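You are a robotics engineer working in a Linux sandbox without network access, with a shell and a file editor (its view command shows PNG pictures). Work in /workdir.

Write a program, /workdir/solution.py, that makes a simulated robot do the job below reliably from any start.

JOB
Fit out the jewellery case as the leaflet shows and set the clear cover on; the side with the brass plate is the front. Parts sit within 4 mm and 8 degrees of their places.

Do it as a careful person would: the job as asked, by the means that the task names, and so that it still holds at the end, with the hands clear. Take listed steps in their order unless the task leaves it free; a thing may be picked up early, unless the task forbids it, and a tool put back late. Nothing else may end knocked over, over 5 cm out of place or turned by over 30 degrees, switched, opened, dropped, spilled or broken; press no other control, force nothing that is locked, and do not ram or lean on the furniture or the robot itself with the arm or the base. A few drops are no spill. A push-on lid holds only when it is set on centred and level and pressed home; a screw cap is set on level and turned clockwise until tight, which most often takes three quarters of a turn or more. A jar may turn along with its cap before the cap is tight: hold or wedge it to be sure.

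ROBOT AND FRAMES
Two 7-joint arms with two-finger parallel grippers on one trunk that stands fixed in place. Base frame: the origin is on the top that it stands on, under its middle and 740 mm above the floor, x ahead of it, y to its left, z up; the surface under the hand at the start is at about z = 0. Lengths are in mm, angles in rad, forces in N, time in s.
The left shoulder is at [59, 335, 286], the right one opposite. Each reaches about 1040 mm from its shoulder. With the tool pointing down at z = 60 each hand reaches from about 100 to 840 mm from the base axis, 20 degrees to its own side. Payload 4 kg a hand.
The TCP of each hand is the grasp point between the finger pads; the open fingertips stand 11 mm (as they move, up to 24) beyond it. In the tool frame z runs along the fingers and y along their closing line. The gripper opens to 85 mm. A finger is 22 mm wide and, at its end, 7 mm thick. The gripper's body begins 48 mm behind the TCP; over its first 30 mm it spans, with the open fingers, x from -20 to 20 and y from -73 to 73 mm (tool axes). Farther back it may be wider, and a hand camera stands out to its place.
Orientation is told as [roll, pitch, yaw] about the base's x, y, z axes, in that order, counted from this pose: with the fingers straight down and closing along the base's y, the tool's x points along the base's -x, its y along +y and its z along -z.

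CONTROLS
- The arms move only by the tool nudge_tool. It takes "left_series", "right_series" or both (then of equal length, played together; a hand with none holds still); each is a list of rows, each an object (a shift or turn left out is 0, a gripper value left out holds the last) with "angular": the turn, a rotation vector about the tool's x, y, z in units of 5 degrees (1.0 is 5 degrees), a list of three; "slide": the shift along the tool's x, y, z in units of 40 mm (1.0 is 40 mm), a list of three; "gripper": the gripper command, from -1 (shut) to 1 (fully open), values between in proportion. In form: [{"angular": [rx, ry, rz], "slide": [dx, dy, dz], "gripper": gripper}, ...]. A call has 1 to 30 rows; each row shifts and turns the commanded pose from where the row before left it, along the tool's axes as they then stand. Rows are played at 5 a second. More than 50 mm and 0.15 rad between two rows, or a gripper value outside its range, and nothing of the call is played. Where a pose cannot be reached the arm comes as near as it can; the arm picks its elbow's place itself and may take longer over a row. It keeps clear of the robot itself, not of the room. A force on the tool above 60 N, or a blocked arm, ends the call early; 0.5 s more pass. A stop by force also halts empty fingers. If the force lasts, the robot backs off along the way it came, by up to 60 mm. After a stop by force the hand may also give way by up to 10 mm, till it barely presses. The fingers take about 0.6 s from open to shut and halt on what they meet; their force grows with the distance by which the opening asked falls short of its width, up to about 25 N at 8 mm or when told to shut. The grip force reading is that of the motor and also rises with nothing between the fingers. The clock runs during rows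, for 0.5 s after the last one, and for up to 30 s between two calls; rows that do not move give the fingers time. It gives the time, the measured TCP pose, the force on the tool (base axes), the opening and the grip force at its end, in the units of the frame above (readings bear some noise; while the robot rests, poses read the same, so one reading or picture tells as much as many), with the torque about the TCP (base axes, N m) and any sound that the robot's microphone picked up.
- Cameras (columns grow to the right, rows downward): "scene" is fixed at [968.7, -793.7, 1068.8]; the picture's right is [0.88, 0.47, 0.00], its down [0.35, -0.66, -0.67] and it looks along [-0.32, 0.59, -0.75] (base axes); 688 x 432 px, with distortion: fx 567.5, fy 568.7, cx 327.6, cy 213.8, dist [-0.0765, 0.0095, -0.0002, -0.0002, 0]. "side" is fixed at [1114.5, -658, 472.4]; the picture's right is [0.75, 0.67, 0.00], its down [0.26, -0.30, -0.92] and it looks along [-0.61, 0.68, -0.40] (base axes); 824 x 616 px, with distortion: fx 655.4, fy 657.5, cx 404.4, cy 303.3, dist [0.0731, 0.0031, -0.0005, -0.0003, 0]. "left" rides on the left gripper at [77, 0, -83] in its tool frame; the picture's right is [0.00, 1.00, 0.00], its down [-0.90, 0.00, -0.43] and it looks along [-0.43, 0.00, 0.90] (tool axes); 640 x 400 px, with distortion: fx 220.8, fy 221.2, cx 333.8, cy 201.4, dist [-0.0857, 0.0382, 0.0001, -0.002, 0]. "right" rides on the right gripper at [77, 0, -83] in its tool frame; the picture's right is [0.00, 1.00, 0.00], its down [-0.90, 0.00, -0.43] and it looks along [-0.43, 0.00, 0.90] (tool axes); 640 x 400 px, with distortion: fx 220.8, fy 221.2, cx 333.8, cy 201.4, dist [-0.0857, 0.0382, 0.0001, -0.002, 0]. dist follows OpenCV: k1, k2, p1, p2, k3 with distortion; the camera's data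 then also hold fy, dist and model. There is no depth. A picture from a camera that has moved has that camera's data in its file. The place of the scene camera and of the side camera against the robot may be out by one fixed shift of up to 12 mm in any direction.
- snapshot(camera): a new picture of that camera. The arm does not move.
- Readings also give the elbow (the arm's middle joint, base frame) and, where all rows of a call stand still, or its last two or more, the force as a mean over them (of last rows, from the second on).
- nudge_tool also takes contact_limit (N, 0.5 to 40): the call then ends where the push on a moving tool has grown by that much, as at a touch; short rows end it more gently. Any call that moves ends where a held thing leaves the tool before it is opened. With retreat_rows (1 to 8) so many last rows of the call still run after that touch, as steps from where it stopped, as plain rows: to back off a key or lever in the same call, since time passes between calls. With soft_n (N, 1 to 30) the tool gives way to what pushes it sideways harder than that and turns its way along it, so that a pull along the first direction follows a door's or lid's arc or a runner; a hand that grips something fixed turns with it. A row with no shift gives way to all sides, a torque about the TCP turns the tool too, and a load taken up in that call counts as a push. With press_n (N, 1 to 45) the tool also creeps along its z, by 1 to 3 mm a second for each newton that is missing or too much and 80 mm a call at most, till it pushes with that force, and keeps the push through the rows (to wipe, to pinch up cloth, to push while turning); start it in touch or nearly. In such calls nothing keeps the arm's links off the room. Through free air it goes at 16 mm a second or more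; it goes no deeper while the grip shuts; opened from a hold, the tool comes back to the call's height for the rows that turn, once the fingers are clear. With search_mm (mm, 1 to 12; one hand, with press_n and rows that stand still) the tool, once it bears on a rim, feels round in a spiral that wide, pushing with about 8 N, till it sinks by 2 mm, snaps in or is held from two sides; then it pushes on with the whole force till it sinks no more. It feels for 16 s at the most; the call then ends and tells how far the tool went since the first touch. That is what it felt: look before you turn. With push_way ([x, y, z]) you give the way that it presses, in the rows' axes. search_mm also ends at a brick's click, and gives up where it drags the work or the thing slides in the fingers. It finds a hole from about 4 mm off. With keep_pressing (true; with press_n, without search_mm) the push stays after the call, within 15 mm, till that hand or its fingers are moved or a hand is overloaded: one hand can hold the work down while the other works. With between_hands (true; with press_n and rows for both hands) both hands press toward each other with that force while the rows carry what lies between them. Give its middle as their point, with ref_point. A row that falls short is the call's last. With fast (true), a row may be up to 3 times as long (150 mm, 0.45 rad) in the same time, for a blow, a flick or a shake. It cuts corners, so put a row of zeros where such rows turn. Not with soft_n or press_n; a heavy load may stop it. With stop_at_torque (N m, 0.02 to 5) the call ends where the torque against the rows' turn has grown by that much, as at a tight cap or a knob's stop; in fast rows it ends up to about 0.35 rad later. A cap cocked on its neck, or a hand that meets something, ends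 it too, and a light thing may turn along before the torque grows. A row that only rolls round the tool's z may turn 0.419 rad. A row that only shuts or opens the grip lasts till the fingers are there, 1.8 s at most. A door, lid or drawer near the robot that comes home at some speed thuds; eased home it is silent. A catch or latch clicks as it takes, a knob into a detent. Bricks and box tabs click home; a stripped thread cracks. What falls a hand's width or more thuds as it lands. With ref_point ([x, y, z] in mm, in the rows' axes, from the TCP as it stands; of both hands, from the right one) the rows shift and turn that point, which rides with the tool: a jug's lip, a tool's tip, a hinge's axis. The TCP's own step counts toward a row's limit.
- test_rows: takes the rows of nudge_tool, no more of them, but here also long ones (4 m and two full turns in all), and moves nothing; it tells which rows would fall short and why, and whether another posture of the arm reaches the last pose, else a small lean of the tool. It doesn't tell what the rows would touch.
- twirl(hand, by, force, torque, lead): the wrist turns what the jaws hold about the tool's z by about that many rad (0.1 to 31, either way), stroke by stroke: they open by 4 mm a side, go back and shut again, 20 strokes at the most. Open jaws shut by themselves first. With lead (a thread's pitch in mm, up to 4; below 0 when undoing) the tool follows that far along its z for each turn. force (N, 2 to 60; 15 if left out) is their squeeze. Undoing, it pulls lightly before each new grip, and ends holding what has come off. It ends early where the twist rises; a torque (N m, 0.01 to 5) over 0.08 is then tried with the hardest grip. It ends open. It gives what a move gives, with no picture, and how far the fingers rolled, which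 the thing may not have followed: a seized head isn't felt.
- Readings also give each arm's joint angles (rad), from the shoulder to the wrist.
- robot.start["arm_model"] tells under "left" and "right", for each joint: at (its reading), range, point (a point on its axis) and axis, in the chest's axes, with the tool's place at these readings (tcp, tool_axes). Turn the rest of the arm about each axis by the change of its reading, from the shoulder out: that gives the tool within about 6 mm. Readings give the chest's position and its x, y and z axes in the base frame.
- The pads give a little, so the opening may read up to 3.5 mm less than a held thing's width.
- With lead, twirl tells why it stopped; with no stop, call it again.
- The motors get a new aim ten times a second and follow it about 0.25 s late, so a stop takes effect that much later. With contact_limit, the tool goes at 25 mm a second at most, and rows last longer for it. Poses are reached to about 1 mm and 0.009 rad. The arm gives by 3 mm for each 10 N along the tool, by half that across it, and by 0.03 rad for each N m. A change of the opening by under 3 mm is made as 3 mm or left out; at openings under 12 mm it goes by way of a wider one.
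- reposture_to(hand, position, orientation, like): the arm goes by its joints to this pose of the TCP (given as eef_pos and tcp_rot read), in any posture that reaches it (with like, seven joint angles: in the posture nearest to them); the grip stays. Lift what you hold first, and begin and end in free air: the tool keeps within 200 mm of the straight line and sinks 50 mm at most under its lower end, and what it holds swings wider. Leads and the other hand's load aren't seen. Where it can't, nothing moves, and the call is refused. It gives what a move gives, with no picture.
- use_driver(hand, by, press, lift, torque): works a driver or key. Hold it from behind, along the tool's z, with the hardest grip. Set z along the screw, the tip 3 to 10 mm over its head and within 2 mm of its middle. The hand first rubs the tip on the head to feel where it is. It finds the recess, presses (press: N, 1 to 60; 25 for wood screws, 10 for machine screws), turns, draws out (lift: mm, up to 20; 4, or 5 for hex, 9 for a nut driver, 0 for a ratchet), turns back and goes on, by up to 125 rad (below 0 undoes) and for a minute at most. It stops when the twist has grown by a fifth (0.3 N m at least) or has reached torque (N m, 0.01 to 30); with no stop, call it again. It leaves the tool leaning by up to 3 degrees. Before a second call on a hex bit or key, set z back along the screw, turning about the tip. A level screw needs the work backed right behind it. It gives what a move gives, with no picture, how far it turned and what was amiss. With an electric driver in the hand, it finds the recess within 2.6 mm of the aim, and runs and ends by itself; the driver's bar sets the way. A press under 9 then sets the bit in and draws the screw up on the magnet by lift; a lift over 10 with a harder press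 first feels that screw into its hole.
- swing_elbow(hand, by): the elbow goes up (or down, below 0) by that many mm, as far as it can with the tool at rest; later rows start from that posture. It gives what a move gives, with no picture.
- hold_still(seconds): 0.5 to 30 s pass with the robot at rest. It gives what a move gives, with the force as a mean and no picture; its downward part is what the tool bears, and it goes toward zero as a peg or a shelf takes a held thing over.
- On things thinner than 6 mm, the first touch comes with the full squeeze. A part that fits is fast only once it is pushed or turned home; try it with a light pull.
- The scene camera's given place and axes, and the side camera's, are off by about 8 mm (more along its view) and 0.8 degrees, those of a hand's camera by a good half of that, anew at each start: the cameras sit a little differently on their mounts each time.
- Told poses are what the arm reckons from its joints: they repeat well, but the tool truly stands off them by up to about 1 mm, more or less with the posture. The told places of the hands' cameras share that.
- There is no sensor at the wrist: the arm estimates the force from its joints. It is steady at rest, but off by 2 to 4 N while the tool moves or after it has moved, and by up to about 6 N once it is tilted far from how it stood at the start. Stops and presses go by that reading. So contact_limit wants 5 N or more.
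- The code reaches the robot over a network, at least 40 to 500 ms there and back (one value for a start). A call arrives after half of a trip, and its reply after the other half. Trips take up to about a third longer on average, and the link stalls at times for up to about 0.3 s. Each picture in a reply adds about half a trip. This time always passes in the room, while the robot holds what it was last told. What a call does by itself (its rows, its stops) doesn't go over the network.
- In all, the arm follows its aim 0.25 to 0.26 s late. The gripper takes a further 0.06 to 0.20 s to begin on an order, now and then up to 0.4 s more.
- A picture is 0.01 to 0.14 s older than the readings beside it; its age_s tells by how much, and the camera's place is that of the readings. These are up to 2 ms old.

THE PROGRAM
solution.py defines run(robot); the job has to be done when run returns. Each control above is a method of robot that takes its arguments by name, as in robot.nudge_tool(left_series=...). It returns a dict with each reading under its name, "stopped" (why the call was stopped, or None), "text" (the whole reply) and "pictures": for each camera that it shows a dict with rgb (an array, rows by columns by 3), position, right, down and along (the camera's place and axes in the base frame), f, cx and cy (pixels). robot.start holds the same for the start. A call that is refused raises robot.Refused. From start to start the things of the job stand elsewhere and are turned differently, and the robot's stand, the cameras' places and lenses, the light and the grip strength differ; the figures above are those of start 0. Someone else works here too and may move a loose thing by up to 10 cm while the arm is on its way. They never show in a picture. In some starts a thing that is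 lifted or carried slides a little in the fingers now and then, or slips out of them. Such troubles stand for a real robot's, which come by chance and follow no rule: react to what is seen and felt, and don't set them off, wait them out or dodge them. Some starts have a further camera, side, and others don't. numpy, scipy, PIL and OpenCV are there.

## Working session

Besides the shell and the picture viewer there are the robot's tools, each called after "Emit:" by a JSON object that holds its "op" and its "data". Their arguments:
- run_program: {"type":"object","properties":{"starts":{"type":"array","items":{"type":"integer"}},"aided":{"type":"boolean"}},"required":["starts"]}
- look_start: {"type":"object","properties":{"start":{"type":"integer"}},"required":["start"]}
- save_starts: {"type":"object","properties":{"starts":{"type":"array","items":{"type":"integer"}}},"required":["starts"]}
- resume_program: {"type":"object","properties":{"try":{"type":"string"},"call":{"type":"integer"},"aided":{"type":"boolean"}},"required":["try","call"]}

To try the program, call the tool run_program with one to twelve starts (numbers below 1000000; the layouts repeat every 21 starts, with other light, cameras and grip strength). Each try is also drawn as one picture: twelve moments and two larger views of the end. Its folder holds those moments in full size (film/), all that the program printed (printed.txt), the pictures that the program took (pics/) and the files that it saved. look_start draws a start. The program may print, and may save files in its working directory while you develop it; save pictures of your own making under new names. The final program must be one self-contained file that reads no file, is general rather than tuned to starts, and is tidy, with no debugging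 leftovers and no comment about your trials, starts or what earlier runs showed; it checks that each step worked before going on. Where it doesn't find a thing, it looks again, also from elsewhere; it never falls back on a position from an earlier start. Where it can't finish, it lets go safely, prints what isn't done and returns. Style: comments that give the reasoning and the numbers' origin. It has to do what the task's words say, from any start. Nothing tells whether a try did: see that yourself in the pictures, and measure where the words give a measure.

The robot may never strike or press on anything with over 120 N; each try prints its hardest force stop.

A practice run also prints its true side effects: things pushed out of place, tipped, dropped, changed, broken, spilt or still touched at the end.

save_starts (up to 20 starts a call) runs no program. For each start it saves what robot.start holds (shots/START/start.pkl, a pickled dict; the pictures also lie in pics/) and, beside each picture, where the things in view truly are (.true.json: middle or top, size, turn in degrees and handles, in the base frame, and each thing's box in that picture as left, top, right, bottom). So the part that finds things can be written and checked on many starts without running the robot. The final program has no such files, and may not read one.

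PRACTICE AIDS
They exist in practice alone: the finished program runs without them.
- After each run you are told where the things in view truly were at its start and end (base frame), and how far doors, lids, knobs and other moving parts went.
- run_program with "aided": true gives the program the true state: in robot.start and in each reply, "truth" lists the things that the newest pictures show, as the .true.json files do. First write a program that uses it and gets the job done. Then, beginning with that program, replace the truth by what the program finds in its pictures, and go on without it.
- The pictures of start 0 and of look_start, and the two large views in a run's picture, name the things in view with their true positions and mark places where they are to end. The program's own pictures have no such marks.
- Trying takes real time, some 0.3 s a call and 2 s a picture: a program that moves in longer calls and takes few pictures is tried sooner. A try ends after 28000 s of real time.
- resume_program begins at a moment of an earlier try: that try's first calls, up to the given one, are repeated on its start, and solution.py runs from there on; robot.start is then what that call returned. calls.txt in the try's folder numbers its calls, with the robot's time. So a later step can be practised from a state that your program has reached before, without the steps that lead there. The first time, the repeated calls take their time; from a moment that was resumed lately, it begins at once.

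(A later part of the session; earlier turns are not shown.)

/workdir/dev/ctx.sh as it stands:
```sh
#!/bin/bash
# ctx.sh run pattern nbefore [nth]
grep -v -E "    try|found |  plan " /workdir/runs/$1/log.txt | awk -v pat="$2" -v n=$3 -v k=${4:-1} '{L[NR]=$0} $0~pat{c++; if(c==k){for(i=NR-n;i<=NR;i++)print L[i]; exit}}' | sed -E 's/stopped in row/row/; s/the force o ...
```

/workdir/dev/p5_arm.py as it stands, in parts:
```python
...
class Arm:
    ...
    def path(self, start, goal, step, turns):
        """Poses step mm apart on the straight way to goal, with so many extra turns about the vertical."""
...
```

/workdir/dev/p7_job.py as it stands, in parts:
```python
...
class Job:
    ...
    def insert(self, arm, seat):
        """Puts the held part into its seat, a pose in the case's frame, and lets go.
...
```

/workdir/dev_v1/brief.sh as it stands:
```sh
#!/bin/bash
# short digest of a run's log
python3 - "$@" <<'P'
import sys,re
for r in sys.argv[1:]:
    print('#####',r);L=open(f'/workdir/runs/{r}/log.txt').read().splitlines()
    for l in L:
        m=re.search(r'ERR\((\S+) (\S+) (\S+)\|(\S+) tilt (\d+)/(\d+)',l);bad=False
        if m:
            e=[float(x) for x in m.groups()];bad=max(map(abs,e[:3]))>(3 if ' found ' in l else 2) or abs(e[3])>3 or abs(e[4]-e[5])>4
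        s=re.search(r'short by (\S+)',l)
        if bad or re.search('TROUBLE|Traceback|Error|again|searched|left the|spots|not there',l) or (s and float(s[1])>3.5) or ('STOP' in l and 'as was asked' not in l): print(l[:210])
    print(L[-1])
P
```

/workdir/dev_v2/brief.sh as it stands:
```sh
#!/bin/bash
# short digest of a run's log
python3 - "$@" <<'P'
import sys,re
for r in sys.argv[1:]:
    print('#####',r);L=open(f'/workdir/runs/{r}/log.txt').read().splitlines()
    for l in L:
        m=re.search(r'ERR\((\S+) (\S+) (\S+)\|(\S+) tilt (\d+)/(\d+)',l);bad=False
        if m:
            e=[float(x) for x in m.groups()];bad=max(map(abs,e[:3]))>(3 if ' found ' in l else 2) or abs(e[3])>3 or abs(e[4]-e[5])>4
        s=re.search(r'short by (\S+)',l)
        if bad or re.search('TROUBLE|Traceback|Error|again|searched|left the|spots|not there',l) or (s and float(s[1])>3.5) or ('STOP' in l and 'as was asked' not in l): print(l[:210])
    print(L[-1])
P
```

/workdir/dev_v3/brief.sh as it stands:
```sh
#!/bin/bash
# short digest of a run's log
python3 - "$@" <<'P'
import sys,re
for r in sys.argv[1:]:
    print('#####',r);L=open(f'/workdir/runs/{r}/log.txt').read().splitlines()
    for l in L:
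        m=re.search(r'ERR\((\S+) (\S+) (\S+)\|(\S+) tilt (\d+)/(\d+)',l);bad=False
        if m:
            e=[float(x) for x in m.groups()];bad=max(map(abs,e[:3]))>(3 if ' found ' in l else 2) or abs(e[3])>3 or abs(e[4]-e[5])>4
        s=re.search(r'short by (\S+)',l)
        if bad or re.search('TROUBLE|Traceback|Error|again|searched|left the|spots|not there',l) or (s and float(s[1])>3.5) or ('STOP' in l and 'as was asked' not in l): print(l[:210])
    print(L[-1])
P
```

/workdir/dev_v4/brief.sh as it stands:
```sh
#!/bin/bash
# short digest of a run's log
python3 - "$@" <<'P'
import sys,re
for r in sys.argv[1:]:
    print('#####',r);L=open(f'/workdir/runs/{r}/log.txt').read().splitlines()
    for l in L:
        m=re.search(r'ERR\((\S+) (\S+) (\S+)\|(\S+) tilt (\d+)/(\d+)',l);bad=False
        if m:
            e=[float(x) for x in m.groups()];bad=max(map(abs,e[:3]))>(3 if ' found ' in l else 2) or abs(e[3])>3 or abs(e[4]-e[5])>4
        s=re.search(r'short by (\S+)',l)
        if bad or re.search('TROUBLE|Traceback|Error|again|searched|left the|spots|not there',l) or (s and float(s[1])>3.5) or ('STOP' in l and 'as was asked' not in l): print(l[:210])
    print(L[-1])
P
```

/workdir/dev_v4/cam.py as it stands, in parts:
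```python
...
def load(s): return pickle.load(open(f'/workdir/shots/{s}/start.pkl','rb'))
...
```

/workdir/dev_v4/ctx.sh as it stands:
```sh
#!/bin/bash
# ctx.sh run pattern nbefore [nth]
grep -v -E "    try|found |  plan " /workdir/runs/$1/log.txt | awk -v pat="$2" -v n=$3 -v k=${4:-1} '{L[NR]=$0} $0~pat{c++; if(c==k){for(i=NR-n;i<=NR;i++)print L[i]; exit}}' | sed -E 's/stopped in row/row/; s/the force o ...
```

```bash
cd /workdir; cat dev/p3_see.py | sed -n 1,219p
```

```text
# ---------------------------------------------------------------------------------- pictures

class Eye:
    """What is known about one hand's camera at this start."""

    def __init__(self):
        self.fix = np.eye(4)  # from its told pose to its true one
        self.doubt = 7.0      # how far off it may still be
        self.table = None     # the table's colour as it sees it, for its white balance


class View:
    """One picture of a hand's camera, with the tool's pose and opening at the time."""

    def __init__(self, picture, eye, tool, gap):
        self.eye, self.tool, self.gap = eye, tool, gap
        self.rgb = np.asarray(picture["rgb"], np.float32)
        axes = np.stack([picture["right"], picture["down"], picture["along"]], axis=1)
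        self.told = pose(picture["position"], Rotation.from_matrix(axes).as_matrix())
        self.focal = np.array([picture["f"], picture.get("fy", picture["f"])])
        self.centre = np.array([picture["cx"], picture["cy"]])
        self.dist = picture.get("dist", (0, 0, 0, 0, 0))
        self.maps = {}
        if eye.table is None:
            eye.table = self.table_colour()

    @property
    def pose(self):
        return self.told @ self.eye.fix

    def pixels(self, local):
        """Where points given in the camera's frame show, by OpenCV's lens model."""
        k1, k2, p1, p2, k3 = self.dist
        x, y = np.moveaxis(np.clip(local[..., :2] / np.maximum(local[..., 2:], 1.0), -3, 3), -1, 0)
        r2 = x * x + y * y
        radial = 1 + r2 * (k1 + r2 * (k2 + r2 * k3))
        bent = (x * radial + 2 * p1 * x * y + p2 * (r2 + 2 * x * x),
                y * radial + p1 * (r2 + 2 * y * y) + 2 * p2 * x * y)
        return np.stack(bent, axis=-1) * self.focal + self.centre

    def project(self, points):
        return self.pixels(apply(inv(self.pose), points))

    @staticmethod
    def read(image, pixels):
        """An image's values at pixels, interpolated; 0 outside."""
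        flat = pixels.reshape(-1, 2).astype(np.float32)
        grid = np.resize(flat, (len(flat) // 1024 + 1, 1024, 2))  # remap takes only so many columns
        values = cv2.remap(image, grid, None, cv2.INTER_LINEAR).reshape(-1, *image.shape[2:])
        return values[:len(flat)].reshape(pixels.shape[:-1] + image.shape[2:])

    def silhouette(self, solids, T):
        """A picture that is 1 where solids at the pose T show."""
        mask = np.zeros(self.rgb.shape[:2], np.float32)
        for solid in solids:
            local = apply(inv(self.pose) @ T, solid.wire)
            pixels = self.pixels(local[local[:, 2] > 25]).clip(-900, 1500).astype(np.int32)
            if len(pixels):
                cv2.fillConvexPoly(mask, cv2.convexHull(pixels), 1)
        return mask

    def free(self, pixels):
        """Which pixels lie in the picture and clear of the hand's own fingers."""
        key = "free", self.eye.doubt
        if key not in self.maps:
            size = 2 * round(2.5 * self.eye.doubt) + 1  # a millimetre at the fingers is 2.5 pixels
            hidden = cv2.dilate(self.silhouette(gripper(self.gap), self.tool), np.ones((size, size)))
            self.maps[key] = np.pad(1 - hidden[4:-4, 4:-4], 4)
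        return self.read(self.maps[key], pixels) > 0.9

    def table_colour(self):
        """The median of the bright, warm pixels over the strip where the kit is laid out."""
        x, y = np.meshgrid(np.arange(330, 640, 6), np.arange(-450, 600, 6))
        pixels = self.project(np.stack([x, y, 0 * x], axis=-1).reshape(-1, 3))
        logs = np.log(self.read(self.rgb, pixels[self.free(pixels)]) + 6)
        warm = (logs[:, 0] - logs[:, 2] > 0.2) & (logs[:, 1] - logs[:, 2] > 0.1)
        bright = logs[:, 1] > np.percentile(logs[:, 1], 55)
        return np.median(logs[warm & bright] if (warm & bright).sum() > 50 else logs[bright], axis=0)

    def ratios(self):
        """Log ratios against the table's colour: red - green, blue - green, and green."""
        logs = np.log(cv2.GaussianBlur(self.rgb, (0, 0), 0.7) + 6) - self.eye.table
        red, blue, light = logs[..., 0] - logs[..., 1], logs[..., 2] - logs[..., 1], logs[..., 1]
        table = light[(abs(red) < 0.05) & (abs(blue) < 0.07) & (light > -0.5)]
        return red, blue, light - (np.percentile(table, 70) if len(table) > 3000 else 0)  # the exposure varies

    def likeness(self, colour):
        """How much each pixel looks like a material, from 0 to 1.

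        The ratios measure: rolls (-.7, .23, -.3), pillows (.18, .37, 0), the knob (.11, .31, -.5),
        the lining (.33, .42, -.9), boards (-.18, .31, -.6), the cone (-.12, .2, .15). A divider's
        upturned faces are cream (-.08, .12, .1); its upright ones are as tan as the table.
        """
        if colour not in self.maps:
            red, blue, light = self.ratios
            magenta = ramp(red, -0.02, 0.1) * ramp(blue, 0.14, 0.28)
            self.maps[colour] = {
                "teal": lambda: ramp(red + 0.6 * blue, -0.11, -0.28),
                "pink": lambda: magenta * (0.6 + 0.4 * ramp(light, -1.1, -0.4)),
                "light pink": lambda: magenta * ramp(light, -0.95, -0.5),
                "mauve": lambda: magenta,
                "pale": lambda: ramp(red, 0.1, 0.02) * ramp(red, -0.4, -0.3) * ramp(light, -1.3, -0.9),
                "dark": lambda: np.max([ramp(light, -0.1, -1.0), magenta, self.likeness("teal")], axis=0),
                "white": lambda: ramp(light, -0.5, -0.05) * ramp(blue, 0.06, 0.15) * ramp(red, 0.04, -0.03),
                "board": lambda: ramp(red, -0.05, -0.12) * ramp(red, -0.4, -0.3) * ramp(blue, 0.18, 0.26),
                "tan": lambda: ramp(blue, 0.27, 0.15) * ramp(red, -0.25, -0.15) * ramp(light, -1.6, -1.1),
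                "bare": lambda: np.maximum(self.likeness("board") * ramp(blue, 0.5, 0.42),
                                           self.likeness("tan") * ramp(light, -0.35, -0.2)),
                "cream": lambda: (ramp(blue - red, 0.06, 0.14) * ramp(red, 0.03, -0.02) * ramp(light, -1.0, -0.7)
                                  * np.maximum(ramp(blue - red, 0.38, 0.28), ramp(light, -0.1, 0.1))),
                # A board's edge blurs to cream too, in a line that the opening removes.
                "wood": lambda: np.maximum(0.55 * self.likeness("tan"),
                                           cv2.morphologyEx(self.likeness("cream"), cv2.MORPH_OPEN, np.ones((3, 3)))),
            }[colour]().astype(np.float32)
        return self.maps[colour]


def find_edges(view, shape, T, reach, others=()):
    """Looks within reach pixels of the outline of shape at pose T for the picture's edges.

    A wide search takes only the contour, where the shape's material ends. A narrow one takes any
    change of colour, which places an edge without bias. others are things that may hide it.
    Gives, for all samples in sight: their indices, normals in the picture, offsets, and strengths.
    """
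    camera = view.pose[:3, 3]
    index, across, contour = shape.outline(apply(inv(T), camera), 1 / view.focal[0])
    points = shape.points[index]
    world = apply(T, points)
    pixels = view.project(world)
    tangent = view.project(apply(T, points + 0.1 * shape.along[index])) - pixels
    normal = unit(tangent[:, ::-1] * (1, -1))
    normal *= np.sign(((view.project(apply(T, points + 0.1 * across)) - pixels) * normal).sum(axis=1))[:, None]
    wide = reach > 3 and shape.colour != "glass"
    keep = view.free(pixels) & (contour | (not wide))
    for other in others:
        if other.shape is not COVER and other.near_sight(camera, apply(T, shape.middle), shape.radius):
            back = inv(other.T)
            for nudge in (-1.5, 1.5):
                beside = world + nudge * across @ T[:3, :3].T
                keep &= ~other.shape.blocks(apply(back, camera), apply(back, beside), 0.97)
    index, pixels, normal = index[keep], pixels[keep], normal[keep]

    steps = np.arange(-reach - 1.5, reach + 1.51, 0.5)
    lines = pixels[:, None] + steps[:, None] * normal[:, None]
    image = view.likeness(shape.colour) if wide else view.rgb
    sideways = normal[:, None, ::-1] * (1, -1)
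    profile = sum(view.read(image, lines + k * sideways) for k in (-1.5, 0, 1.5)) / 3
    change = profile[:, 4:] - profile[:, :-4]  # over 2 pixels, about the width of the blur
    strength = -60 * change if wide else norm(change, axis=-1)
    steps = steps[2:-2]
    peak = (strength[:, 1:-1] >= strength[:, :-2]) & (strength[:, 1:-1] >= strength[:, 2:])
    merit = peak * strength[:, 1:-1] * np.exp(-0.5 * (steps[1:-1] / reach) ** 2)
    best, rows = merit.argmax(axis=1) + 1, np.arange(len(index))
    before, top, after = (strength[rows, best + k] for k in (-1, 0, 1))
    offset = steps[best] + 0.25 * np.clip((before - after) / np.minimum(before - 2 * top + after, -1e-6), -2, 2)
    found = peak[rows, best - 1] & view.free(pixels + offset[:, None] * normal)
    return index, normal, offset, np.where(found, np.maximum(top, 0), 0)


# Spreads of a pose: three turns, three shifts. Hundreds of samples outweigh all but very small ones.
FREE = (0.3, 0.3, 0.5, 50, 50, 20)
FLAT = (0.0005, 0.0005, 0.5, 50, 50, 0.02)   # flat on something of known height
UPRIGHT = (0.002, 0.002, 0.5, 50, 50, 0.5)   # the same, with room for the arm's own error
MOUNT = (0.01, 0.01, 0.01, 4, 4, 8)          # a hand's camera: 0.5 degrees and 4 mm, more along its view


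def fit(shape, views, T, spread, reaches=(10, 6, 4, 2.5, 2, 1.5), axes=np.eye(3), others=(), eye=None):
    """Moves the pose T till the shape's outline lies on the edges in the views.

    spread tells how far it may go, about and along axes. With eye, that camera's place on its
    mount is fitted too. Gives the pose and the share of the outline that lies on an edge.
    """
    prior, support = T, 0.0
    stiffness = 1 / np.square(np.r_[spread, MOUNT if eye else [1e-6] * 6])
    for reach in reaches:
        matches = [(view, *find_edges(view, shape, T, reach, others)) for view in views]
        aims = [view.project(apply(T, shape.points[index])) + offset[:, None] * normal
                for view, index, normal, offset, _ in matches]
        for width in (reach, 0.5 * reach, 0.3 * reach):
            gone = np.zeros(12)
            gone[:6] = np.r_[rotvec(T @ inv(prior)) @ axes, (T - prior)[:3, 3] @ axes]
            if eye:
                gone[6:] = np.r_[rotvec(eye.fix), eye.fix[:3, 3]]
            matrix, pull, hits = np.diag(stiffness), -stiffness * gone, []
            for (view, index, normal, _, strength), aim in zip(matches, aims):
                world = apply(T, shape.points[index])
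                local = apply(inv(view.pose), world)
                pixels = view.pixels(local)
                miss = ((aim - pixels) * normal).sum(axis=1)
                slope = np.stack([((view.pixels(local + step) - pixels) * normal).sum(axis=1) * 100
                                  for step in np.eye(3) / 100], axis=1)
                outer = slope @ view.pose[:3, :3].T
                jacobian = np.hstack([np.cross(world - T[:3, 3], outer) @ axes, outer @ axes,
                                      -np.cross(local, slope), -slope])
                # Neighbouring samples err alike, so each counts as a 1 pixel measurement at best.
                weight = ramp(strength, 3, 20) / (1 + (miss / width) ** 2) ** 2
                matrix += jacobian.T @ (jacobian * weight[:, None])
                pull += jacobian.T @ (weight * miss)
                hits.append((strength > 5) & (abs(miss) < max(1.0, 0.3 * reach)))
            step = np.linalg.solve(matrix, pull)
            T = pose(T[:3, 3] + axes @ step[3:6], turn(*axes @ step[:3])[:3, :3] @ T[:3, :3])
            if eye:
                eye.fix = eye.fix @ shift(*step[9:]) @ turn(*step[6:9])
            hits = np.concatenate(hits)
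            support = hits.sum() / max(len(hits), 25)
    return T, support


def least_support(shape, views, T, others=()):
    """The share of an outline that lies on edges, of its worse direction: low if a fit slid along the other."""
    hits, ways = [], []
    for view in views:
        index, _, offset, strength = find_edges(view, shape, T, 1.5, others)
        hits.extend((strength > 10) & (abs(offset) < 1.2))
        ways.extend(np.argmax(abs(shape.along[index]), axis=1))
    hits, ways = np.array(hits), np.array(ways)
    return min((hits[ways == k].mean() for k in (0, 1) if (ways == k).sum() >= 15), default=0.0)
```

```bash
cd /workdir; cat dev/p4_find.py
```

```text
# ---------------------------------------------------------------------------- finding things

CELL = 2.0    # the grain of maps from above
BOARD = 6.0   # the thickness of the two boards
FOUND = 0.45  # real things fit with merits over 0.6, look-alikes under 0.4
SURE = 0.7    # a part fitted with the wrong side up stays under this

# What to look for from above: a material, the heights at which the thing is solid over its
# footprint (be it on the table or on a board), and the footprint's half length and width.
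STANDING = {CASE: ("dark", (14, 35), (107, 72)), COVER: ("mauve", (77,), (11, 11)),
            LONG: ("tan", (8, 27), (103, 2.5)), SHORT: ("tan", (8, 27), (68, 2.5)),
            ROLL: ("teal", (10, 26), (22.5, 15.5)), PILLOW: ("pink", (10, 26), (22.5, 30.5)),
            CONE: ("white", (9,), (23, 30.5))}
FALLEN = {COVER: [("mauve", (z,), (11, 11)) for z in (70, 90, 110)],
          **{shape: [("cream", (z,), (shape.high[0], half)) for z, half in ((8, 10), (30, 10), (28, 2.5), (40, 2.5), (56, 2.5))]
             for shape in DIVIDERS},
          **{shape: [(colour, (z,), (18, 18)) for z in (25, 55)]
             for shape, colour in ((ROLL, "teal"), (PILLOW, "light pink"), (CONE, "white"))}}


def map_from_above(views, colour, levels, region):
    """For each cell of a region, how much all the levels over it look like a material."""
    x, y = np.meshgrid(np.arange(*region[:2], CELL), np.arange(*region[2:], CELL))
    total, count = np.zeros(x.shape, np.float32), np.zeros(x.shape, np.float32)
    for view in views:
        pixels = view.project(np.stack([np.stack([x, y, 0 * x + z], axis=-1) for z in levels]))
        weight = view.free(pixels).all(axis=0) / (1 + (np.hypot(x - view.pose[0, 3], y - view.pose[1, 3]) / 250) ** 4)
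        total += weight * view.read(view.likeness(colour), pixels).min(axis=0)
        count += weight
    return x, y, total / np.maximum(count, 0.05)


def leaflet_edge(views):
    """The x of the leaflet's foot: nothing else is so white over 200 mm."""
    x, _, white = map_from_above(views, "white", (2,), (200, 500, -500, 650))
    return float(np.max(x[cv2.blur(white, (3, 100)) > 0.6], initial=230))


def find_baskets(views, back, middle):
    """The baskets at the bench's ends: to each side of y = middle, the first wall across the bare top."""
    _, y, bare = map_from_above(views, "bare", (0,), (back + 20, back + 120, -750, 850))
    walls = y[cv2.blur(bare.mean(axis=1), (1, 10)).ravel() < 0.2, 0]
    guesses = [shift(back, min(beyond, key=lambda y: side * y) + side * 116)
               for side in (-1, 1) for beyond in [walls[side * (walls - middle) > 200]] if len(beyond)]
    return [Thing(BASKET, fit(BASKET, views, T, (0.0005, 0.0005, 0.002, 50, 50, 0.02), (14, 10, 6, 4, 2.5, 2))[0])
            for T in guesses]


def footprints(views, region, most, colour, levels, half, others=()):
    """Up to most places (x, y, yaw, match) where the map from above matches a footprint that no other thing has."""
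    x, y, likeness = map_from_above(views, colour, levels, region)
    cells, half = np.stack([x, y, 0 * x + levels[0]], axis=-1), np.array(half)
    steps = np.arange(-(norm(half) // CELL) - 12, norm(half) // CELL + 13) * CELL
    grid = np.stack([*np.meshgrid(steps, steps), np.zeros((len(steps),) * 2)], axis=-1)
    yaws, margin = np.arange(0, math.pi, 4 / norm(half)), 17 if colour == "dark" else 7  # the plinth is 10 wide
    match = []
    for yaw in yaws:
        local = apply(turn(z=-yaw), grid)[..., :2]
        outside = (abs(local) - half).max(axis=-1)
        inside, around = outside < 0, (outside > margin) & (outside < margin + 7)
        quarters = [around & (local * signs > 0).all(axis=-1) for signs in itertools.product((-1, 1), repeat=2)]
        match.append(cv2.filter2D(likeness, -1, inside / inside.sum())
                     - np.max([cv2.filter2D(likeness, -1, quarter / quarter.sum()) for quarter in quarters], axis=0))
    best, which = np.max(match, axis=0), np.argmax(match, axis=0)
    for other in others:
        if other.shape not in (CASE, COVER):
            near = np.hypot(x - other.middle[0], y - other.middle[1]) < other.shape.radius + 4
            best[near] *= other.distance(cells[near] * (1, 1, 0) + other.middle * (0, 0, 1)) > 4
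    places = []
    while len(places) < most and best.max() > 0.05:
        k = np.unravel_index(best.argmax(), best.shape)
        places.append((x[k], y[k], yaws[which[k]], best[k]))
        local = apply(inv(shift(x[k], y[k]) @ turn(z=yaws[which[k]])), cells)
        best[(abs(local[..., :2]) < half + 12).all(axis=-1)] = 0
    return places


def nearest_views(views, place, count):
    """The views that show a place, the closest first."""
    ring = np.add(place, [(0, 0, 0), (10, 10, 0), (10, -10, 0), (-10, 10, 0), (-10, -10, 0)])
    showing = [view for view in views if view.free(view.project(ring)).sum() >= 3]
    return sorted(showing, key=lambda view: norm(view.pose[:3, 3] - place))[:count]


def contrast(shape, views, T, others=()):
    """How much more a shape's contour has its material's colour inside than outside.

    Of a divider the worst quarter counts, so that a short one can't pass for the long one.
    """
    values, quarters = [], []
    borders = np.array([-0.5, 0, 0.5] if shape in DIVIDERS else []) * shape.high[0]
    for view in views:
        index, normal, _, _ = find_edges(view, shape, T, 3.1, others)
        pixels, likeness = view.project(apply(T, shape.points[index])), view.likeness(shape.colour)
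        inside = np.maximum(view.read(likeness, pixels - 1.3 * normal), view.read(likeness, pixels - 3 * normal))
        values.extend(inside - view.read(likeness, pixels + 2.5 * normal))
        quarters.extend(np.digitize(shape.points[index, 0], borders))
    values, quarters = np.array(values), np.array(quarters)
    return min((values[quarters == k].mean() for k in range(4) if (quarters == k).sum() > 4), default=1.0)


def topside(shape, views, T):
    """How much the faces that a part turns up have their colour; an empty cell is darker than a pillow."""
    colour = {ROLL: "teal", PILLOW: "light pink", CONE: "pale"}.get(shape, "cream")
    points, normals = shape.skin
    world = apply(T, points[unit(normals) @ T[2, :3] > 0.6])
    values = [view.read(view.likeness(colour), pixels)[view.free(pixels)]
              for view in views for pixels in [view.project(world)]]
    return np.concatenate(values).sum() / max(sum(map(len, values)), 1)


def resting(shape, attitude, x, y, yaw, level):
    """The pose in which a shape, turned by attitude, lies on a level with its middle over x, y."""
    corners = apply(attitude, shape.corners)
    middle = (corners.min(axis=0) + corners.max(axis=0)) / 2
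    return shift(x, y, level) @ turn(z=yaw) @ shift(-middle[0], -middle[1], -corners[:, 2].min()) @ attitude


def apart(shape, A, B):
    """The most that a corner of a shape differs between two poses."""
    return norm(apply(A, shape.corners) - apply(B, shape.corners), axis=1).max()


def laid_flat(shape, T, level):
    """The pose nearest to T in which a shape has one of its sides flat on a level."""
    k = np.argmax(abs(T[2, :3]))
    up = T[:3, k] * np.sign(T[2, k])
    T = pose(T[:3, 3], turn(*unit(np.cross(up, (0, 0, 1))) * math.acos(min(up[2], 1)))[:3, :3] @ T[:3, :3])
    return shift(z=level - apply(T, shape.corners)[:, 2].min()) @ T


def ground(views, place, others):
    """The levels that a thing over a place can lie on, by what is seen round it."""
    if any(other.shape is CASE and other.distance(np.array([*place[:2], 5])) < 0 for other in others):
        return [FLOOR, FLOOR + 24, RIM]
    angles = np.arange(24) * 15 * DEG
    ring = np.stack([place[0] + 40 * np.cos(angles), place[1] + 40 * np.sin(angles), 0 * angles + BOARD], axis=1)
    board, table = (sum(view.read(view.likeness(colour), view.project(ring)).sum() for view in views)
                    for colour in ("board", "tan"))
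    return [0] * int(board < 1.5 * table + 2) + [BOARD] * int(board > 0.15 * table)


def tumble(shape, views, T, turns, others=()):
    """Searches at random round T, by about turns (about its axes), for the pose that covers most of its colour."""
    random, (points, normals), maps = np.random.default_rng(0), shape.skin, []
    for view in views:
        evidence = 2 * view.likeness(shape.colour) - 1
        for other in others:
            if other.shape.colour == shape.colour and other.near_sight(view.pose[:3, 3], T[:3, 3], shape.radius):
                evidence = np.minimum(evidence, 1 - view.silhouette(other.shape.solids, other.T))
        maps.append(evidence * view.free(np.moveaxis(np.indices(evidence.shape)[::-1], 0, -1)))
    places, axes = apply(T, [shape.middle]), T[None, :3, :3]
    for scale in np.geomspace(1, 0.04, 12):
        parents = np.arange(400) % len(places)
        places = places[parents] + random.normal(0, 10 * scale, (400, 3))
        axes = axes[parents] @ Rotation.from_rotvec(random.normal(0, scale, (400, 3)) * turns).as_matrix()
        world = (points - shape.middle) @ axes.transpose(0, 2, 1) + places[:, None]
        outward, score = normals @ axes.transpose(0, 2, 1), 0
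        for view, evidence in zip(views, maps):
            sight = view.pose[:3, 3] - world
            area = np.maximum((outward * sight).sum(axis=-1), 0) / norm(sight, axis=-1) ** 3
            score += (area * view.read(evidence, view.project(world))).sum(axis=1) * norm((view.pose - T)[:3, 3]) ** 2
        best = np.argsort(-score)[:20]
        places, axes = places[best], axes[best]
    return pose(places[0], axes[0]) @ shift(*-shape.middle)


def refit(shape, views, T, others=(), reaches=(6, 4, 2.5, 2, 1.5)):
    """Fits a thing that is about at T; gives its pose and a merit up to 1."""
    if shape is COVER:
        T, _ = fit(KNOB, views, T, (0.002, 0.002, 0.002, 50, 50, 2), reaches, others=others)
        T, support = fit(COVER, views, T, (0.002, 0.002, 0.1, 5, 5, 1), (3, 2.5, 2, 1.5), others=others)
        return T, min(1.0, 1.5 * support) * ramp(contrast(KNOB, views, T, others), 0, 0.4)
    T, support = fit(shape, views, T, FREE, reaches, others=others)
    # A free fit tilts by some degrees to please stray edges, so it has to beat a flat one clearly.
    results = [(T, support - 0.08)]
    for level in ground(views, apply(T, shape.middle), others):
        flat = laid_flat(shape, T, level)
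        if abs(flat[2, 3] - T[2, 3]) < 10:
            results.append(fit(shape, views, flat, FLAT, (6, 4, 2.5, 2, 1.5), others=others))
    T, support = max(results, key=lambda result: result[1])
    usual = {ROLL: 0.75, PILLOW: 0.6, CONE: 0.45}.get(shape, 0.3)  # the least contrast of true fits
    return T, support * ramp(contrast(shape, views, T, others), 0, usual) * ramp(topside(shape, views, T), 0.25, 0.62)


def fit_upright(shape, views, x, y, yaw, others=()):
    """Fits a thing that stands about x, y on a board; gives its pose and a merit up to 1."""
    if shape is COVER:  # the knob gives its place; take the turn that its faint edges agree with best
        T, _ = fit(KNOB, views, shift(x, y, BOARD), (0.002, 0.002, 0.002, 50, 50, 2), (8, 5, 3, 2), others=others)
        T = max((T @ turn(z=yaw) for yaw in np.arange(0, math.pi, 2 * DEG)),
                key=lambda T: sum(ramp(find_edges(view, COVER, T, 2.5)[3], 2, 8).sum() for view in views))
        return refit(COVER, views, T, others)
    best = np.eye(4), -1.0
    for k in (0,) if shape in DIVIDERS else (0, 2, 1, 3):
        T = resting(shape, np.eye(4), x, y, yaw + k * math.pi / 4, BOARD)
        result = refit(shape, views, fit(shape, views, T, UPRIGHT, (12, 8), others=others)[0], others)
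        best = max(best, result, key=lambda result: result[1])
        if best[1] > SURE:
            break
    return best


def fit_fallen(shape, views, T, others=()):
    """Fits a thing that lies about at T, turned in whichever way; gives its pose and a merit up to 1."""
    if shape in DIVIDERS:
        turns, flips = (1.5, 0.15, 0.1), [turn(x=k * math.pi / 2) for k in range(4)]
    else:
        turns, flips = 1.2, [pose(axes=axes) for axes in Rotation.create_group("O").as_matrix().round()
                             if tuple(axes[:, 0]) > tuple(-axes[:, 0])]
    # Colour gives the place and the rough lie; edges tell which of the like-shaped sides is which.
    middle, best = shift(*shape.middle), (tumble(shape, views, T, turns, others), -1.0)
    for _ in range(2):
        fits = [fit(shape, views, best[0] @ middle @ flip @ inv(middle), FREE, (9, 7, 4, 2.5, 2), others=others)
                for flip in flips]
        fits.sort(key=lambda result: -result[1] - contrast(shape, views, result[0], others))
        best = max(best, *(refit(shape, views, T, others) for T, _ in fits[:3]), key=lambda result: result[1])
    return best


def fit_about(shape, views, T, merit, others=()):
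    """Looks for a better fit than the pose T with that merit, unless it is beyond doubt."""
    if merit > SURE or shape is COVER:
        return T, merit
    fallen, better = fit_fallen(shape, views, T, others)
    return (fallen, better) if better > merit + 0.05 else (T, merit)


def search(shape, views, region, most, others=()):
    """Up to most things of a shape in a region that are none of the others: first standing, then fallen ones."""
    found = []
    for standing, looks in ((True, [STANDING[shape]]), (False, FALLEN[shape])):
        known, results = [*others, *found], []
        for look in looks if len(found) < most else ():
            for x, y, yaw, match in footprints(views, region, most - len(found) + (5 if standing else 1), *look, known):
                near = nearest_views(views, (x, y, look[1][-1]), 3)
                if near and standing:
                    results.append((*fit_upright(shape, near, x, y, yaw, known), match))
                elif near:
                    T = shift(x, y, look[1][-1] - 10 * (look[2][1] < 5)) @ turn(z=yaw) @ shift(*-shape.middle)
                    results.append((*fit_fallen(shape, near, T, known), match))
        for T, merit, match in sorted(results, key=lambda result: -result[1] - 0.5 * result[2]):
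            note("    try", shape.name, standing, match, T, merit)  # dev
            skin = apply(T, shape.skin[0])
            if (merit > FOUND and len(found) < most and skin[:, 2].min() > -8 and skin[:, 0].min() > region[0] - 10
                    and all((other.distance(skin) < 2).mean() < (0.7 if other.shape is CASE else 0.3) for other in (*others, *found))):
                if standing:
                    T, _ = fit_about(shape, nearest_views(views, apply(T, shape.middle), 3), T, merit + 0.1, [*others, *found])
                found.append(Thing(shape, T))
    return found


def sits(shape, views, seat, others):
    """Whether a part is seen at a pose, as it would be when fully down."""
    if shape is COVER:
        T, merit = refit(COVER, views, seat, others)
        note("  check", merit, inv(seat) @ T, true(Thing(shape, T)))  # dev
        return merit > FOUND and apart(COVER, T, seat) < 5
    T, support = max((fit(shape, views, seat, FLAT, (9, 6, 4, 2.5, 2, 1.5)[first:], others=others) for first in (3, 0)),
                     key=lambda result: result[1])
    colour = topside(shape, views, T)
    note("  check", support, colour, inv(seat) @ T, true(Thing(shape, T)))  # dev
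    return support > 0.6 and colour > 0.45 and apart(shape, T, seat) < 3.5
```

```bash
cd /workdir; dev/ctx.sh 023_start28 TROUBLE 22 1 200; echo; dev/ctx.sh 023_start61 TROUBLE 16 1 200; echo; dev/ctx.sh 023_start61 TROUBLE 10 2 200
```

```text
343 933s pic s065 view 80
343 933s pic s066 view 81
351 949s spots [[476. 472.] [646. -14.] [ 646. -156.] [488. 438.] [608. -8.] [ 606. -162.] [494. 382.] [ 656. -122.] [656. -48.] [656. -86.] [444. 456.] [484. 508.]]
356 963s gripped ring roll 44.80 39.5 <743.0 -188.8 40.7|179.9 -0.1 -8.9> [0.1 1.7 1.9]
357 964s in hand 0.84 moved <-0.7 0.0 -0.0|-0.0 -0.0 0.0> ERR(-0 -1 0|0 tilt 90/90)
357 964s pic s067 view 84
362 982s STOP row 15 (right hand): TOUCH <645.5 -155.4 46.9|179.9 -0.2 89.8> 44.80 [0.4 1.2 2.2] [ 404.9 -276.9 519.9]
364 986s ==== 7 ring roll
376 1005s inspect ring roll <645.3 -153.9 21.2|85.8 -0.2 179.3> 0.79 was <646.2 -155.5 21.2|89.9 -0.0 -180.0> ERR(-1 2 0|-1 tilt 86/90)
376 1005s pic s068 view 85
376 1005s pic s069 view 86
376 1005s pic s070 view 87
383 1016s spots [[478. 470.] [646. -12.] [490. 436.] [608. -8.] [496. 382.] [446. 486.] [656. -46.] [ 658. -100.] [484. 506.] [448. 450.]]
392 1041s gripped ring roll 44.80 39.9 <645.4 -138.1 43.6|179.7 -35.8 -90.8> [0. 0.2 0.9]
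393 1042s in hand 0.64 moved <-0.7 1.0 -1.2|-0.0 0.1 0.1> ERR(1 1 1|0 tilt 86/90)
393 1042s pic s071 view 90
403 1077s not there <-0.0 -2.0 -1.1|44.6 -15.4 36.4> <478.9 446.8 117.8|179.7 49.5 169.7> [ 2.1 -0.7 -2.1]
404 1079s not there <1.0 -2.3 -1.5|53.3 -22.2 42.7> <479.1 446.5 117.4|179.7 49.5 170.2> [ 1.5 -0.5 -0.2]
405 1080s not there <0.8 -2.2 -2.0|52.7 -21.9 42.4> <479.0 446.3 117.8|179.5 49.5 170.9> [ 2.4 0.1 -1.5]
406 1082s not there <-22.0 -2.4 -21.3|52.5 -21.7 42.3> <479.2 446.0 117.7|179.5 49.5 171.4> [ 1.7 -0.4 -1.7]
407 1084s not there <-22.4 -2.6 -20.6|52.3 -21.5 42.1> <479.8 446.6 117.6|179.5 49.5 171.9> [ 1.9 -1.2 -0.5]
408 1086s not there <-22.3 -2.5 -20.7|52.3 -21.6 42.2> <479.8 446.6 117.5|179.5 49.5 171.9> [ 1.8 -0.1 -0.2]
408 1086s TROUBLE the left arm fell short of its goal

71 200s baskets [<366.9 -535.9 -0.0|0.0 -0.0 0.0> <366.5 514.9 -0.0|0.0 -0.0 -0.0>]
71 244s ==== 0 long divider
83 292s inspect long divider <446.2 264.7 18.0|-0.0 0.0 89.9> 0.89 was <444.5 266.1 19.9|8.3 0.4 90.0> ERR(1 -0 0|-0 tilt 0/0)
83 292s pic s001 view 16
83 292s pic s002 view 17
83 292s pic s003 view 18
92 319s scoop right -13.00 4.00 16.00 short by -0.70 [-1.7 -1.7 2.4]
93 322s gripped long divider 4.00 25.8 <445.3 252.5 30.0|180.0 -0.1 89.8> [-1.4 -1.9 2.4]
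94 324s pic s004 view 19
94 324s hand over right <496.0 -80.0 208.3|180.0 30.0 -45.0> <431.8 -17.3 246.5|179.9 59.9 135.0>
104 369s not there <-4.0 -12.6 3.2|-19.9 -1.6 -18.5> <391.9 141.5 320.8|179.7 46.3 2.9> [ 6.1 0.7 -1.4]
105 371s not there <-20.5 -14.1 26.5|-49.6 -16.3 -42.9> <391.6 141.6 319.5|179.7 46.3 2.4> [ 3.1 0.7 -3.2]
106 373s not there <-21.7 -13.5 25.3|-49.5 -16.2 -42.8> <391.1 141.2 320.3|179.7 46.3 1.9> [ 4.4 2.3 -1.9]
107 375s not there <-30.6 -13.7 18.3|-49.8 -15.8 -42.6> <391.1 141.3 320.2|179.0 46.2 0.9> [ 4.2 1.3 -2.5]
108 377s not there <-30.2 -12.7 18.6|-49.8 -15.9 -43.1> <390.4 141.0 319.5|179.0 46.2 0.9> [ 3.8 1.5 -1.6]
109 378s not there <-30.8 -13.2 18.2|-49.1 -15.4 -43.4> <390.4 141.1 319.7|179.3 45.7 0.6> [ 3.9 2.3 -1.6]
109 378s TROUBLE the left arm fell short of its goal

166 573s scoop right -13.00 4.00 16.00 short by -0.90 [-1.8 -2.4 2.7]
167 581s gripped long divider 4.00 26.2 <445.8 253.8 30.1|-180.0 -0.1 90.2> [-2.3 -2.7 3.8]
168 583s pic s008 view 31
168 584s hand over right <496.0 -80.0 208.4|180.0 30.0 -45.0> <432.1 -16.8 246.5|-179.8 59.9 135.0>
178 646s not there <-3.8 -12.0 4.9|-20.0 -1.4 -18.4> <390.3 142.2 320.1|180.0 46.2 2.7> [ 3.1 1.6 -1.7]
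179 649s not there <-21.5 -13.6 26.2|-49.5 -16.5 -43.0> <390.3 142.4 320.0|180.0 46.2 2.3> [ 1.5 2.6 -1.9]
180 651s not there <-21.4 -13.4 26.0|-49.6 -16.6 -43.1> <390.3 142.3 319.9|180.0 46.2 2.3> [ 3.6 -1.5 -2.1]
181 654s not there <-30.8 -12.3 18.3|-49.3 -16.3 -42.9> <389.3 141.9 320.1|180.0 46.1 1.8> [ 4. 0.4 -1.8]
182 656s not there <-29.8 -13.1 19.2|-49.5 -16.0 -42.6> <389.5 141.9 318.8|179.3 46.1 0.8> [ 2. 1.8 -1.8]
183 658s not there <-30.7 -12.7 18.6|-49.5 -16.0 -43.2> <389.5 141.9 318.9|179.3 46.0 0.8> [ 1.8 1.7 -1.6]
183 658s TROUBLE the left arm fell short of its goal
```

```bash
cd /workdir; dev/brief.sh 023_start59 | cut -c1-180 | head -40; dev/ctx.sh 023_start59 TROUBLE 16 1 200;  dev/ctx.sh 023_start59 TROUBLE 12 2 200
```

```text
##### 023_start59
72 198s found short divider <595.6 378.4 19.2|-10.4 0.1 -0.2> ERR(1 -2 1|-0 tilt 10/0)
97 282s   inserted, short by 17.28 0.00 [0 0] [ 1.9  1.1 -1. ] 4.20
100 290s TROUBLE the long divider did not go in
140 414s found ring roll <649.4 54.6 18.4|0.0 0.0 20.2> ERR(-1 2 -4|0 tilt 0/12)
165 505s   inserted, short by 18.27 0.00 [0 1] [ 0.  -0.4 -2.5] 4.20
168 514s TROUBLE the long divider did not go in
225 727s STOP stopped in row 3 (left hand): the held thing left the tool <445.7 491.0 131.6|180.0 0.0 89.9> 0.00 [-0.1 -0.4 -2.1] [244. 390. 660.]
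225 727s TROUBLE the left arm was stopped in row 3 (left hand): the held thing left the tool
258 804s found long divider <444.9 467.0 19.2|6.3 0.3 89.9> ERR(-1 1 1|-0 tilt 6/0)
258 804s found ring roll <649.7 51.8 24.4|-0.0 -0.0 18.3> ERR(-0 -1 2|-2 tilt 0/12)
283 908s   inserted, short by 8.61 0.00 [-1 0] [ 0.1 -1.3  0.1] 4.20
296 933s   check 0.53 0.40 <-2.2 -0.6 -0.0|0.0 -0.0 0.3> ERR(0 0 -12|0 tilt 0/7)
296 933s TROUBLE the long divider does not sit in its place
337 1033s   check 0.48 0.34 <2.0 1.1 -0.0|0.0 0.0 0.5> ERR(-0 0 -13|0 tilt 0/7)
337 1083s found long divider <549.4 200.3 37.6|177.1 -7.0 92.0> ERR(1 -5 1|0 tilt 172/7)
337 1083s found short divider <596.3 479.2 18.6|-4.7 0.2 -0.2> ERR(0 -1 1|-0 tilt 5/0)
347 1126s inspect long divider <548.6 205.0 37.3|-179.7 -7.6 91.8> 0.84 was <549.4 200.3 37.6|177.1 -7.0 92.0> ERR(1 -0 0|-0 tilt 172/7)
363 1172s not there <3.3 53.7 -3.7|-35.5 -6.8 -37.6> <388.5 -147.6 320.0|180.0 40.5 49.0> [ 0.3 -1.4  0.5]
364 1173s not there <16.9 64.6 -17.2|-44.2 -12.7 -45.8> <388.3 -147.4 319.0|-179.9 40.5 48.1> [ 0.  -1.2  0.4]
365 1175s not there <15.9 62.8 -16.6|-43.1 -10.8 -44.9> <387.0 -145.2 318.7|179.8 39.7 44.9> [ 0.1 -0.5  0.6]
366 1177s not there <9.4 63.8 -31.3|-44.5 -12.3 -47.4> <386.4 -144.6 318.8|179.8 39.2 43.9> [ 0.8 -0.2  0.6]
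367 1178s not there <10.1 62.8 -30.8|-44.2 -12.5 -47.2> <385.7 -143.3 318.1|179.8 39.3 43.1> [ 1.3 -0.7  0.9]
368 1180s not there <11.1 62.8 -31.4|-44.4 -12.0 -46.9> <385.7 -143.0 317.3|179.3 39.2 41.9> [ 1.1 -0.8  0.9]
368 1180s TROUBLE the right arm fell short of its goal
420 1287s   check 0.38 0.57 <1.5 0.6 -0.0|0.0 0.0 -0.0> ERR(0 1 -13|1 tilt 0/7)
420 1334s found long divider <549.9 205.5 38.9|175.3 -7.4 91.6> ERR(2 1 2|1 tilt 171/7)
420 1334s found ring roll <650.4 52.4 18.4|-0.0 0.0 20.2> ERR(0 -1 -4|0 tilt 0/12)
430 1367s inspect long divider <548.5 204.4 37.1|-179.9 -7.5 91.4> 0.81 was <549.9 205.5 38.9|175.3 -7.4 91.6> ERR(0 0 0|0 tilt 172/7)
446 1412s not there <3.8 53.5 -4.1|-36.1 -6.9 -37.8> <389.6 -146.6 320.1|179.5 40.7 49.2> [ 0.6 -1.   1.3]
447 1414s not there <16.2 63.7 -16.8|-44.6 -12.4 -45.9> <388.9 -145.8 319.6|179.6 40.6 48.3> [ 1.6 -0.7  1. ]
449 1423s not there <-7.3 13.2 9.5|-30.1 -4.6 -24.2> <386.6 -60.4 319.9|179.8 49.7 84.0> [ 0.  -1.1  0.4]
450 1424s not there <-15.0 31.5 -3.3|-53.9 -17.4 -40.6> <385.4 -59.5 321.0|179.2 49.4 83.6> [ 0.1 -0.8  0.7]
451 1425s not there <-14.1 31.9 -5.1|-53.3 -16.6 -40.8> <386.6 -58.9 322.3|178.8 49.0 82.7> [ 0.2 -1.1  1.3]
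452 1427s not there <-14.3 31.9 -4.0|-53.8 -16.5 -41.0> <386.1 -58.6 322.7|177.7 48.9 81.9> [ 0.  -0.9  1.2]
452 1427s TROUBLE the right arm fell short of its goal
504 1544s   check 0.35 0.55 <0.4 0.3 -0.0|-0.0 0.0 -0.2> ERR(0 1 -12|0 tilt 0/7)
504 1613s found long divider <397.9 -66.8 18.0|180.0 -0.0 89.9> ERR(-150 -270 -19|-1 tilt 180/7)
504 1613s found short divider <596.9 378.0 19.6|-10.1 0.3 -0.3> ERR(1 -1 2|-0 tilt 10/0)
518 1660s inspect long divider <406.6 -69.1 36.0|153.6 -0.1 89.8> 0.53 was <397.9 -66.8 18.0|180.0 -0.0 89.9> ERR(-141 -272 -1|-1 tilt 154/7)
82 241s pic s002 view 17
82 241s pic s003 view 18
86 248s gripped long divider 4.20 34.1 <446.3 491.7 33.9|-179.8 0.0 89.7> [ 0.8 -1.2 -1.5]
87 250s in hand 0.96 moved <-0.3 -0.6 -0.0|0.0 -0.0 -0.2> ERR(1 0 -0|-0 tilt 0/0)
87 250s pic s004 view 19
94 268s case 0.96 <0.1 0.0 -0.1|0.1 0.0 -0.0> ERR(-0 0 0|-0 tilt 0/0)
94 268s refit <-0.0 -0.1 -0.0|0.0 -0.0 0.6> 0.76
94 268s pic s005 view 20
94 268s miss <0.2 -0.2 11.8|0.1 0.2 0.5> ERR(-0 -1 -0|0 tilt 0/0)
96 272s case 0.95 <0.0 0.0 0.1|0.0 0.0 0.0> ERR(-0 1 0|-0 tilt 0/0)
96 272s refit <-0.0 -0.1 -0.0|-0.0 0.0 0.1> 0.72
96 272s pic s006 view 21
96 272s miss <0.3 -0.3 -0.8|-0.0 0.2 0.1> ERR(-0 -1 -1|-0 tilt 0/0)
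97 282s STOP row 18 (left hand): TOUCH <550.7 179.3 57.7|-179.6 0.6 -88.2> 4.20 [ 1.9 1.1 -1. ] [342.2 259. 590.1]
97 282s inserted, short by 17.28 0.00 [0 0] [ 1.9 1.1 -1. ] 4.20
99 288s pic s007 view 22
100 290s TROUBLE the long divider did not go in
155 460s pic s011 view 34
162 486s case 0.94 <-0.0 0.5 0.2|-0.0 0.0 0.1> ERR(-0 1 0|-0 tilt 0/0)
162 486s refit <-0.0 0.4 0.0|-0.0 0.0 -0.5> 0.66
162 486s pic s012 view 35
162 486s miss <0.2 0.5 11.3|-0.2 -0.1 -0.6> ERR(0 -1 -1|-1 tilt 0/0)
164 491s case 0.82 <0.1 -0.1 0.2|-0.0 0.0 0.0> ERR(-0 1 0|-0 tilt 0/0)
164 491s refit <-0.0 0.3 0.0|-0.0 0.0 -0.1> 0.81
164 491s pic s013 view 36
164 491s miss <-0.7 0.0 0.4|-0.2 0.0 -0.3> ERR(-0 -0 -0|-0 tilt 0/0)
165 505s STOP row 17 (left hand): TOUCH <552.1 178.8 59.8|-179.8 0.4 -88.1> 4.20 [ 0. -0.4 -2.5] [359. 307.1 581. ]
165 505s inserted, short by 18.27 0.00 [0 1] [ 0. -0.4 -2.5] 4.20
167 511s pic s014 view 37
168 514s TROUBLE the long divider did not go in
```

```bash
cd /workdir; ls runs | sed 's/_start.*//' | uniq -c | tail -12; python3 - <<'P'
import pickle,sys
sys.path.insert(0,'dev')
d=pickle.load(open('runs/023_start59/data.pkl','rb'))
print(d['pics'][21]['truth'][:3])
P
for r in runs/023_*; do echo $r; grep -E "gripped (long|short)|refit|inserted|in hand" $r/log.txt | awk '/gripped (long|short)/{p=1; printf "\n  %s ", $4; next} /in hand/{if(p){split($0,a,"[<>|]"); split(a[2],u," "); split(a[3],w," "); printf "hand y%s yaw%s ", u[2], w[3]}} /refit/{split($0,a,"[<>|]"); split(a[2],u," "); split(a[3],w," "); printf "refit y%s yaw%s ", u[2], w[3]} /inserted/{if(p)printf "-> %s", $6; p=0}'; echo; done
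```

```text
      2 012
      1 013
      2 014
      6 015
     12 016
      6 017
      1 018
      8 019
      1 020
      1 021
      1 022
      8 023
[{'name': 'jewellery case', 'centre': [549.0, 205.0, 19.0], 'size': [234.0, 164.0, 38.0], 'yaw': 92.0, 'tilt': 0, 'foot_top_z': [0.0, 38.0]}, {'name': 'long divider', 'centre': [549.0, 206.0, 58.0], 'size': [205.0, 4.0, 24.0], 'yaw': -88.0, 'tilt': 0, 'foot_top_z': [46.0, 70.0]}, {'name': 'short divider', 'centre': [595.0, 380.0, 18.0], 'size': [135.0, 4.0, 24.0], 'yaw': 180.0, 'tilt': 0, 'foot_top_z': [6.0, 30.0]}]
runs/023_start26

  long hand y0.1 yaw-0.0 refit y-0.4 yaw0.1 refit y-0.7 yaw0.1 -> 8.57
  long hand y0.2 yaw0.4 refit y0.2 yaw-0.1 refit y-0.3 yaw-0.2 -> -0.28
  short hand y1.0 yaw0.0 refit y0.1 yaw0.0 refit y-0.1 yaw0.1 -> -0.49
  short hand y1.0 yaw-0.1 refit y-0.1 yaw0.1 refit y0.0 yaw0.1 -> 0.24
  short hand y1.1 yaw0.0 refit y-0.6 yaw0.1 refit y-0.6 yaw0.1 -> -0.38
runs/023_start28

  long hand y-0.5 yaw-0.2 refit y1.1 yaw0.1 refit y1.0 yaw0.0 -> -0.52
  short hand y0.0 yaw-0.1 refit y-0.1 yaw-0.2 refit y0.0 yaw0.0 -> 9.40
  short hand y0.3 yaw-0.2 refit y-0.7 yaw0.1 refit y-0.7 yaw0.0 -> -0.39
  short hand y-0.2 yaw-0.3 refit y-0.2 yaw0.1 refit y0.1 yaw0.0 -> 0.48
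runs/023_start3

  long hand y-0.8 yaw0.3 refit y0.3 yaw-0.0 refit y0.6 yaw0.0 -> -0.34
  short hand y-0.7 yaw0.0 refit y-0.0 yaw0.1 refit y-0.3 yaw0.1 -> -0.58
  short hand y-0.7 yaw0.1 refit y-0.5 yaw0.1 refit y0.0 yaw0.0 -> -0.70
  short hand y-0.7 yaw0.2 refit y0.0 yaw-0.1 refit y-0.3 yaw-0.1 -> -0.24
runs/023_start44

  long hand y-0.8 yaw-0.2 refit y-0.1 yaw-0.0 refit y0.1 yaw0.1 -> -0.51
  short hand y-0.1 yaw-0.0 refit y0.7 yaw-0.0 refit y0.6 yaw0.0 -> -0.24
  short hand y-0.3 yaw-0.2 refit y1.2 yaw0.0 refit y0.8 yaw0.0 -> -0.22
  short hand y-0.0 yaw-0.2 refit y0.9 yaw0.1 refit y1.1 yaw0.1 -> -0.08
runs/023_start53

  long hand y0.3 yaw0.0 refit y0.3 yaw-0.3 refit y0.7 yaw-0.5 -> -0.64
  short hand y0.5 yaw-0.4 
  short hand y0.9 yaw-0.5 refit y-0.7 yaw0.3 refit y-0.5 yaw0.2 -> -0.33
  short hand y0.6 yaw-0.2 refit y-0.1 yaw0.3 refit y0.1 yaw0.2 -> -0.03
  short hand y0.5 yaw-0.4 refit y-0.5 yaw0.0 refit y0.5 yaw0.1 -> -0.70
runs/023_start59

  long hand y-0.6 yaw-0.2 refit y-0.1 yaw0.6 refit y-0.1 yaw0.1 -> 17.28
  long hand y-0.8 yaw-0.1 refit y0.4 yaw-0.5 refit y0.3 yaw-0.1 -> 18.27
  long hand y-0.9 yaw-0.1 
  long hand y-0.6 yaw-0.1 refit y0.6 yaw0.0 refit y0.9 yaw0.0 -> 8.61
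  long 
  long 
runs/023_start60

  long hand y0.1 yaw0.2 refit y0.1 yaw-0.1 refit y-0.0 yaw-0.0 -> -0.34
  short hand y-0.8 yaw-0.0 refit y-0.1 yaw0.0 refit y-0.3 yaw-0.0 -> -1.02
  short hand y-0.8 yaw-0.0 refit y-0.1 yaw0.0 refit y-0.0 yaw0.0 -> 9.70
  short hand y-0.8 yaw0.1 refit y0.1 yaw-0.0 refit y-0.2 yaw-0.0 -> -0.53
runs/023_start61

  long 
  long 
  long 
  long 
  long 
  long 
  long 
```

View /workdir/runs/023_start59/s006.jpg

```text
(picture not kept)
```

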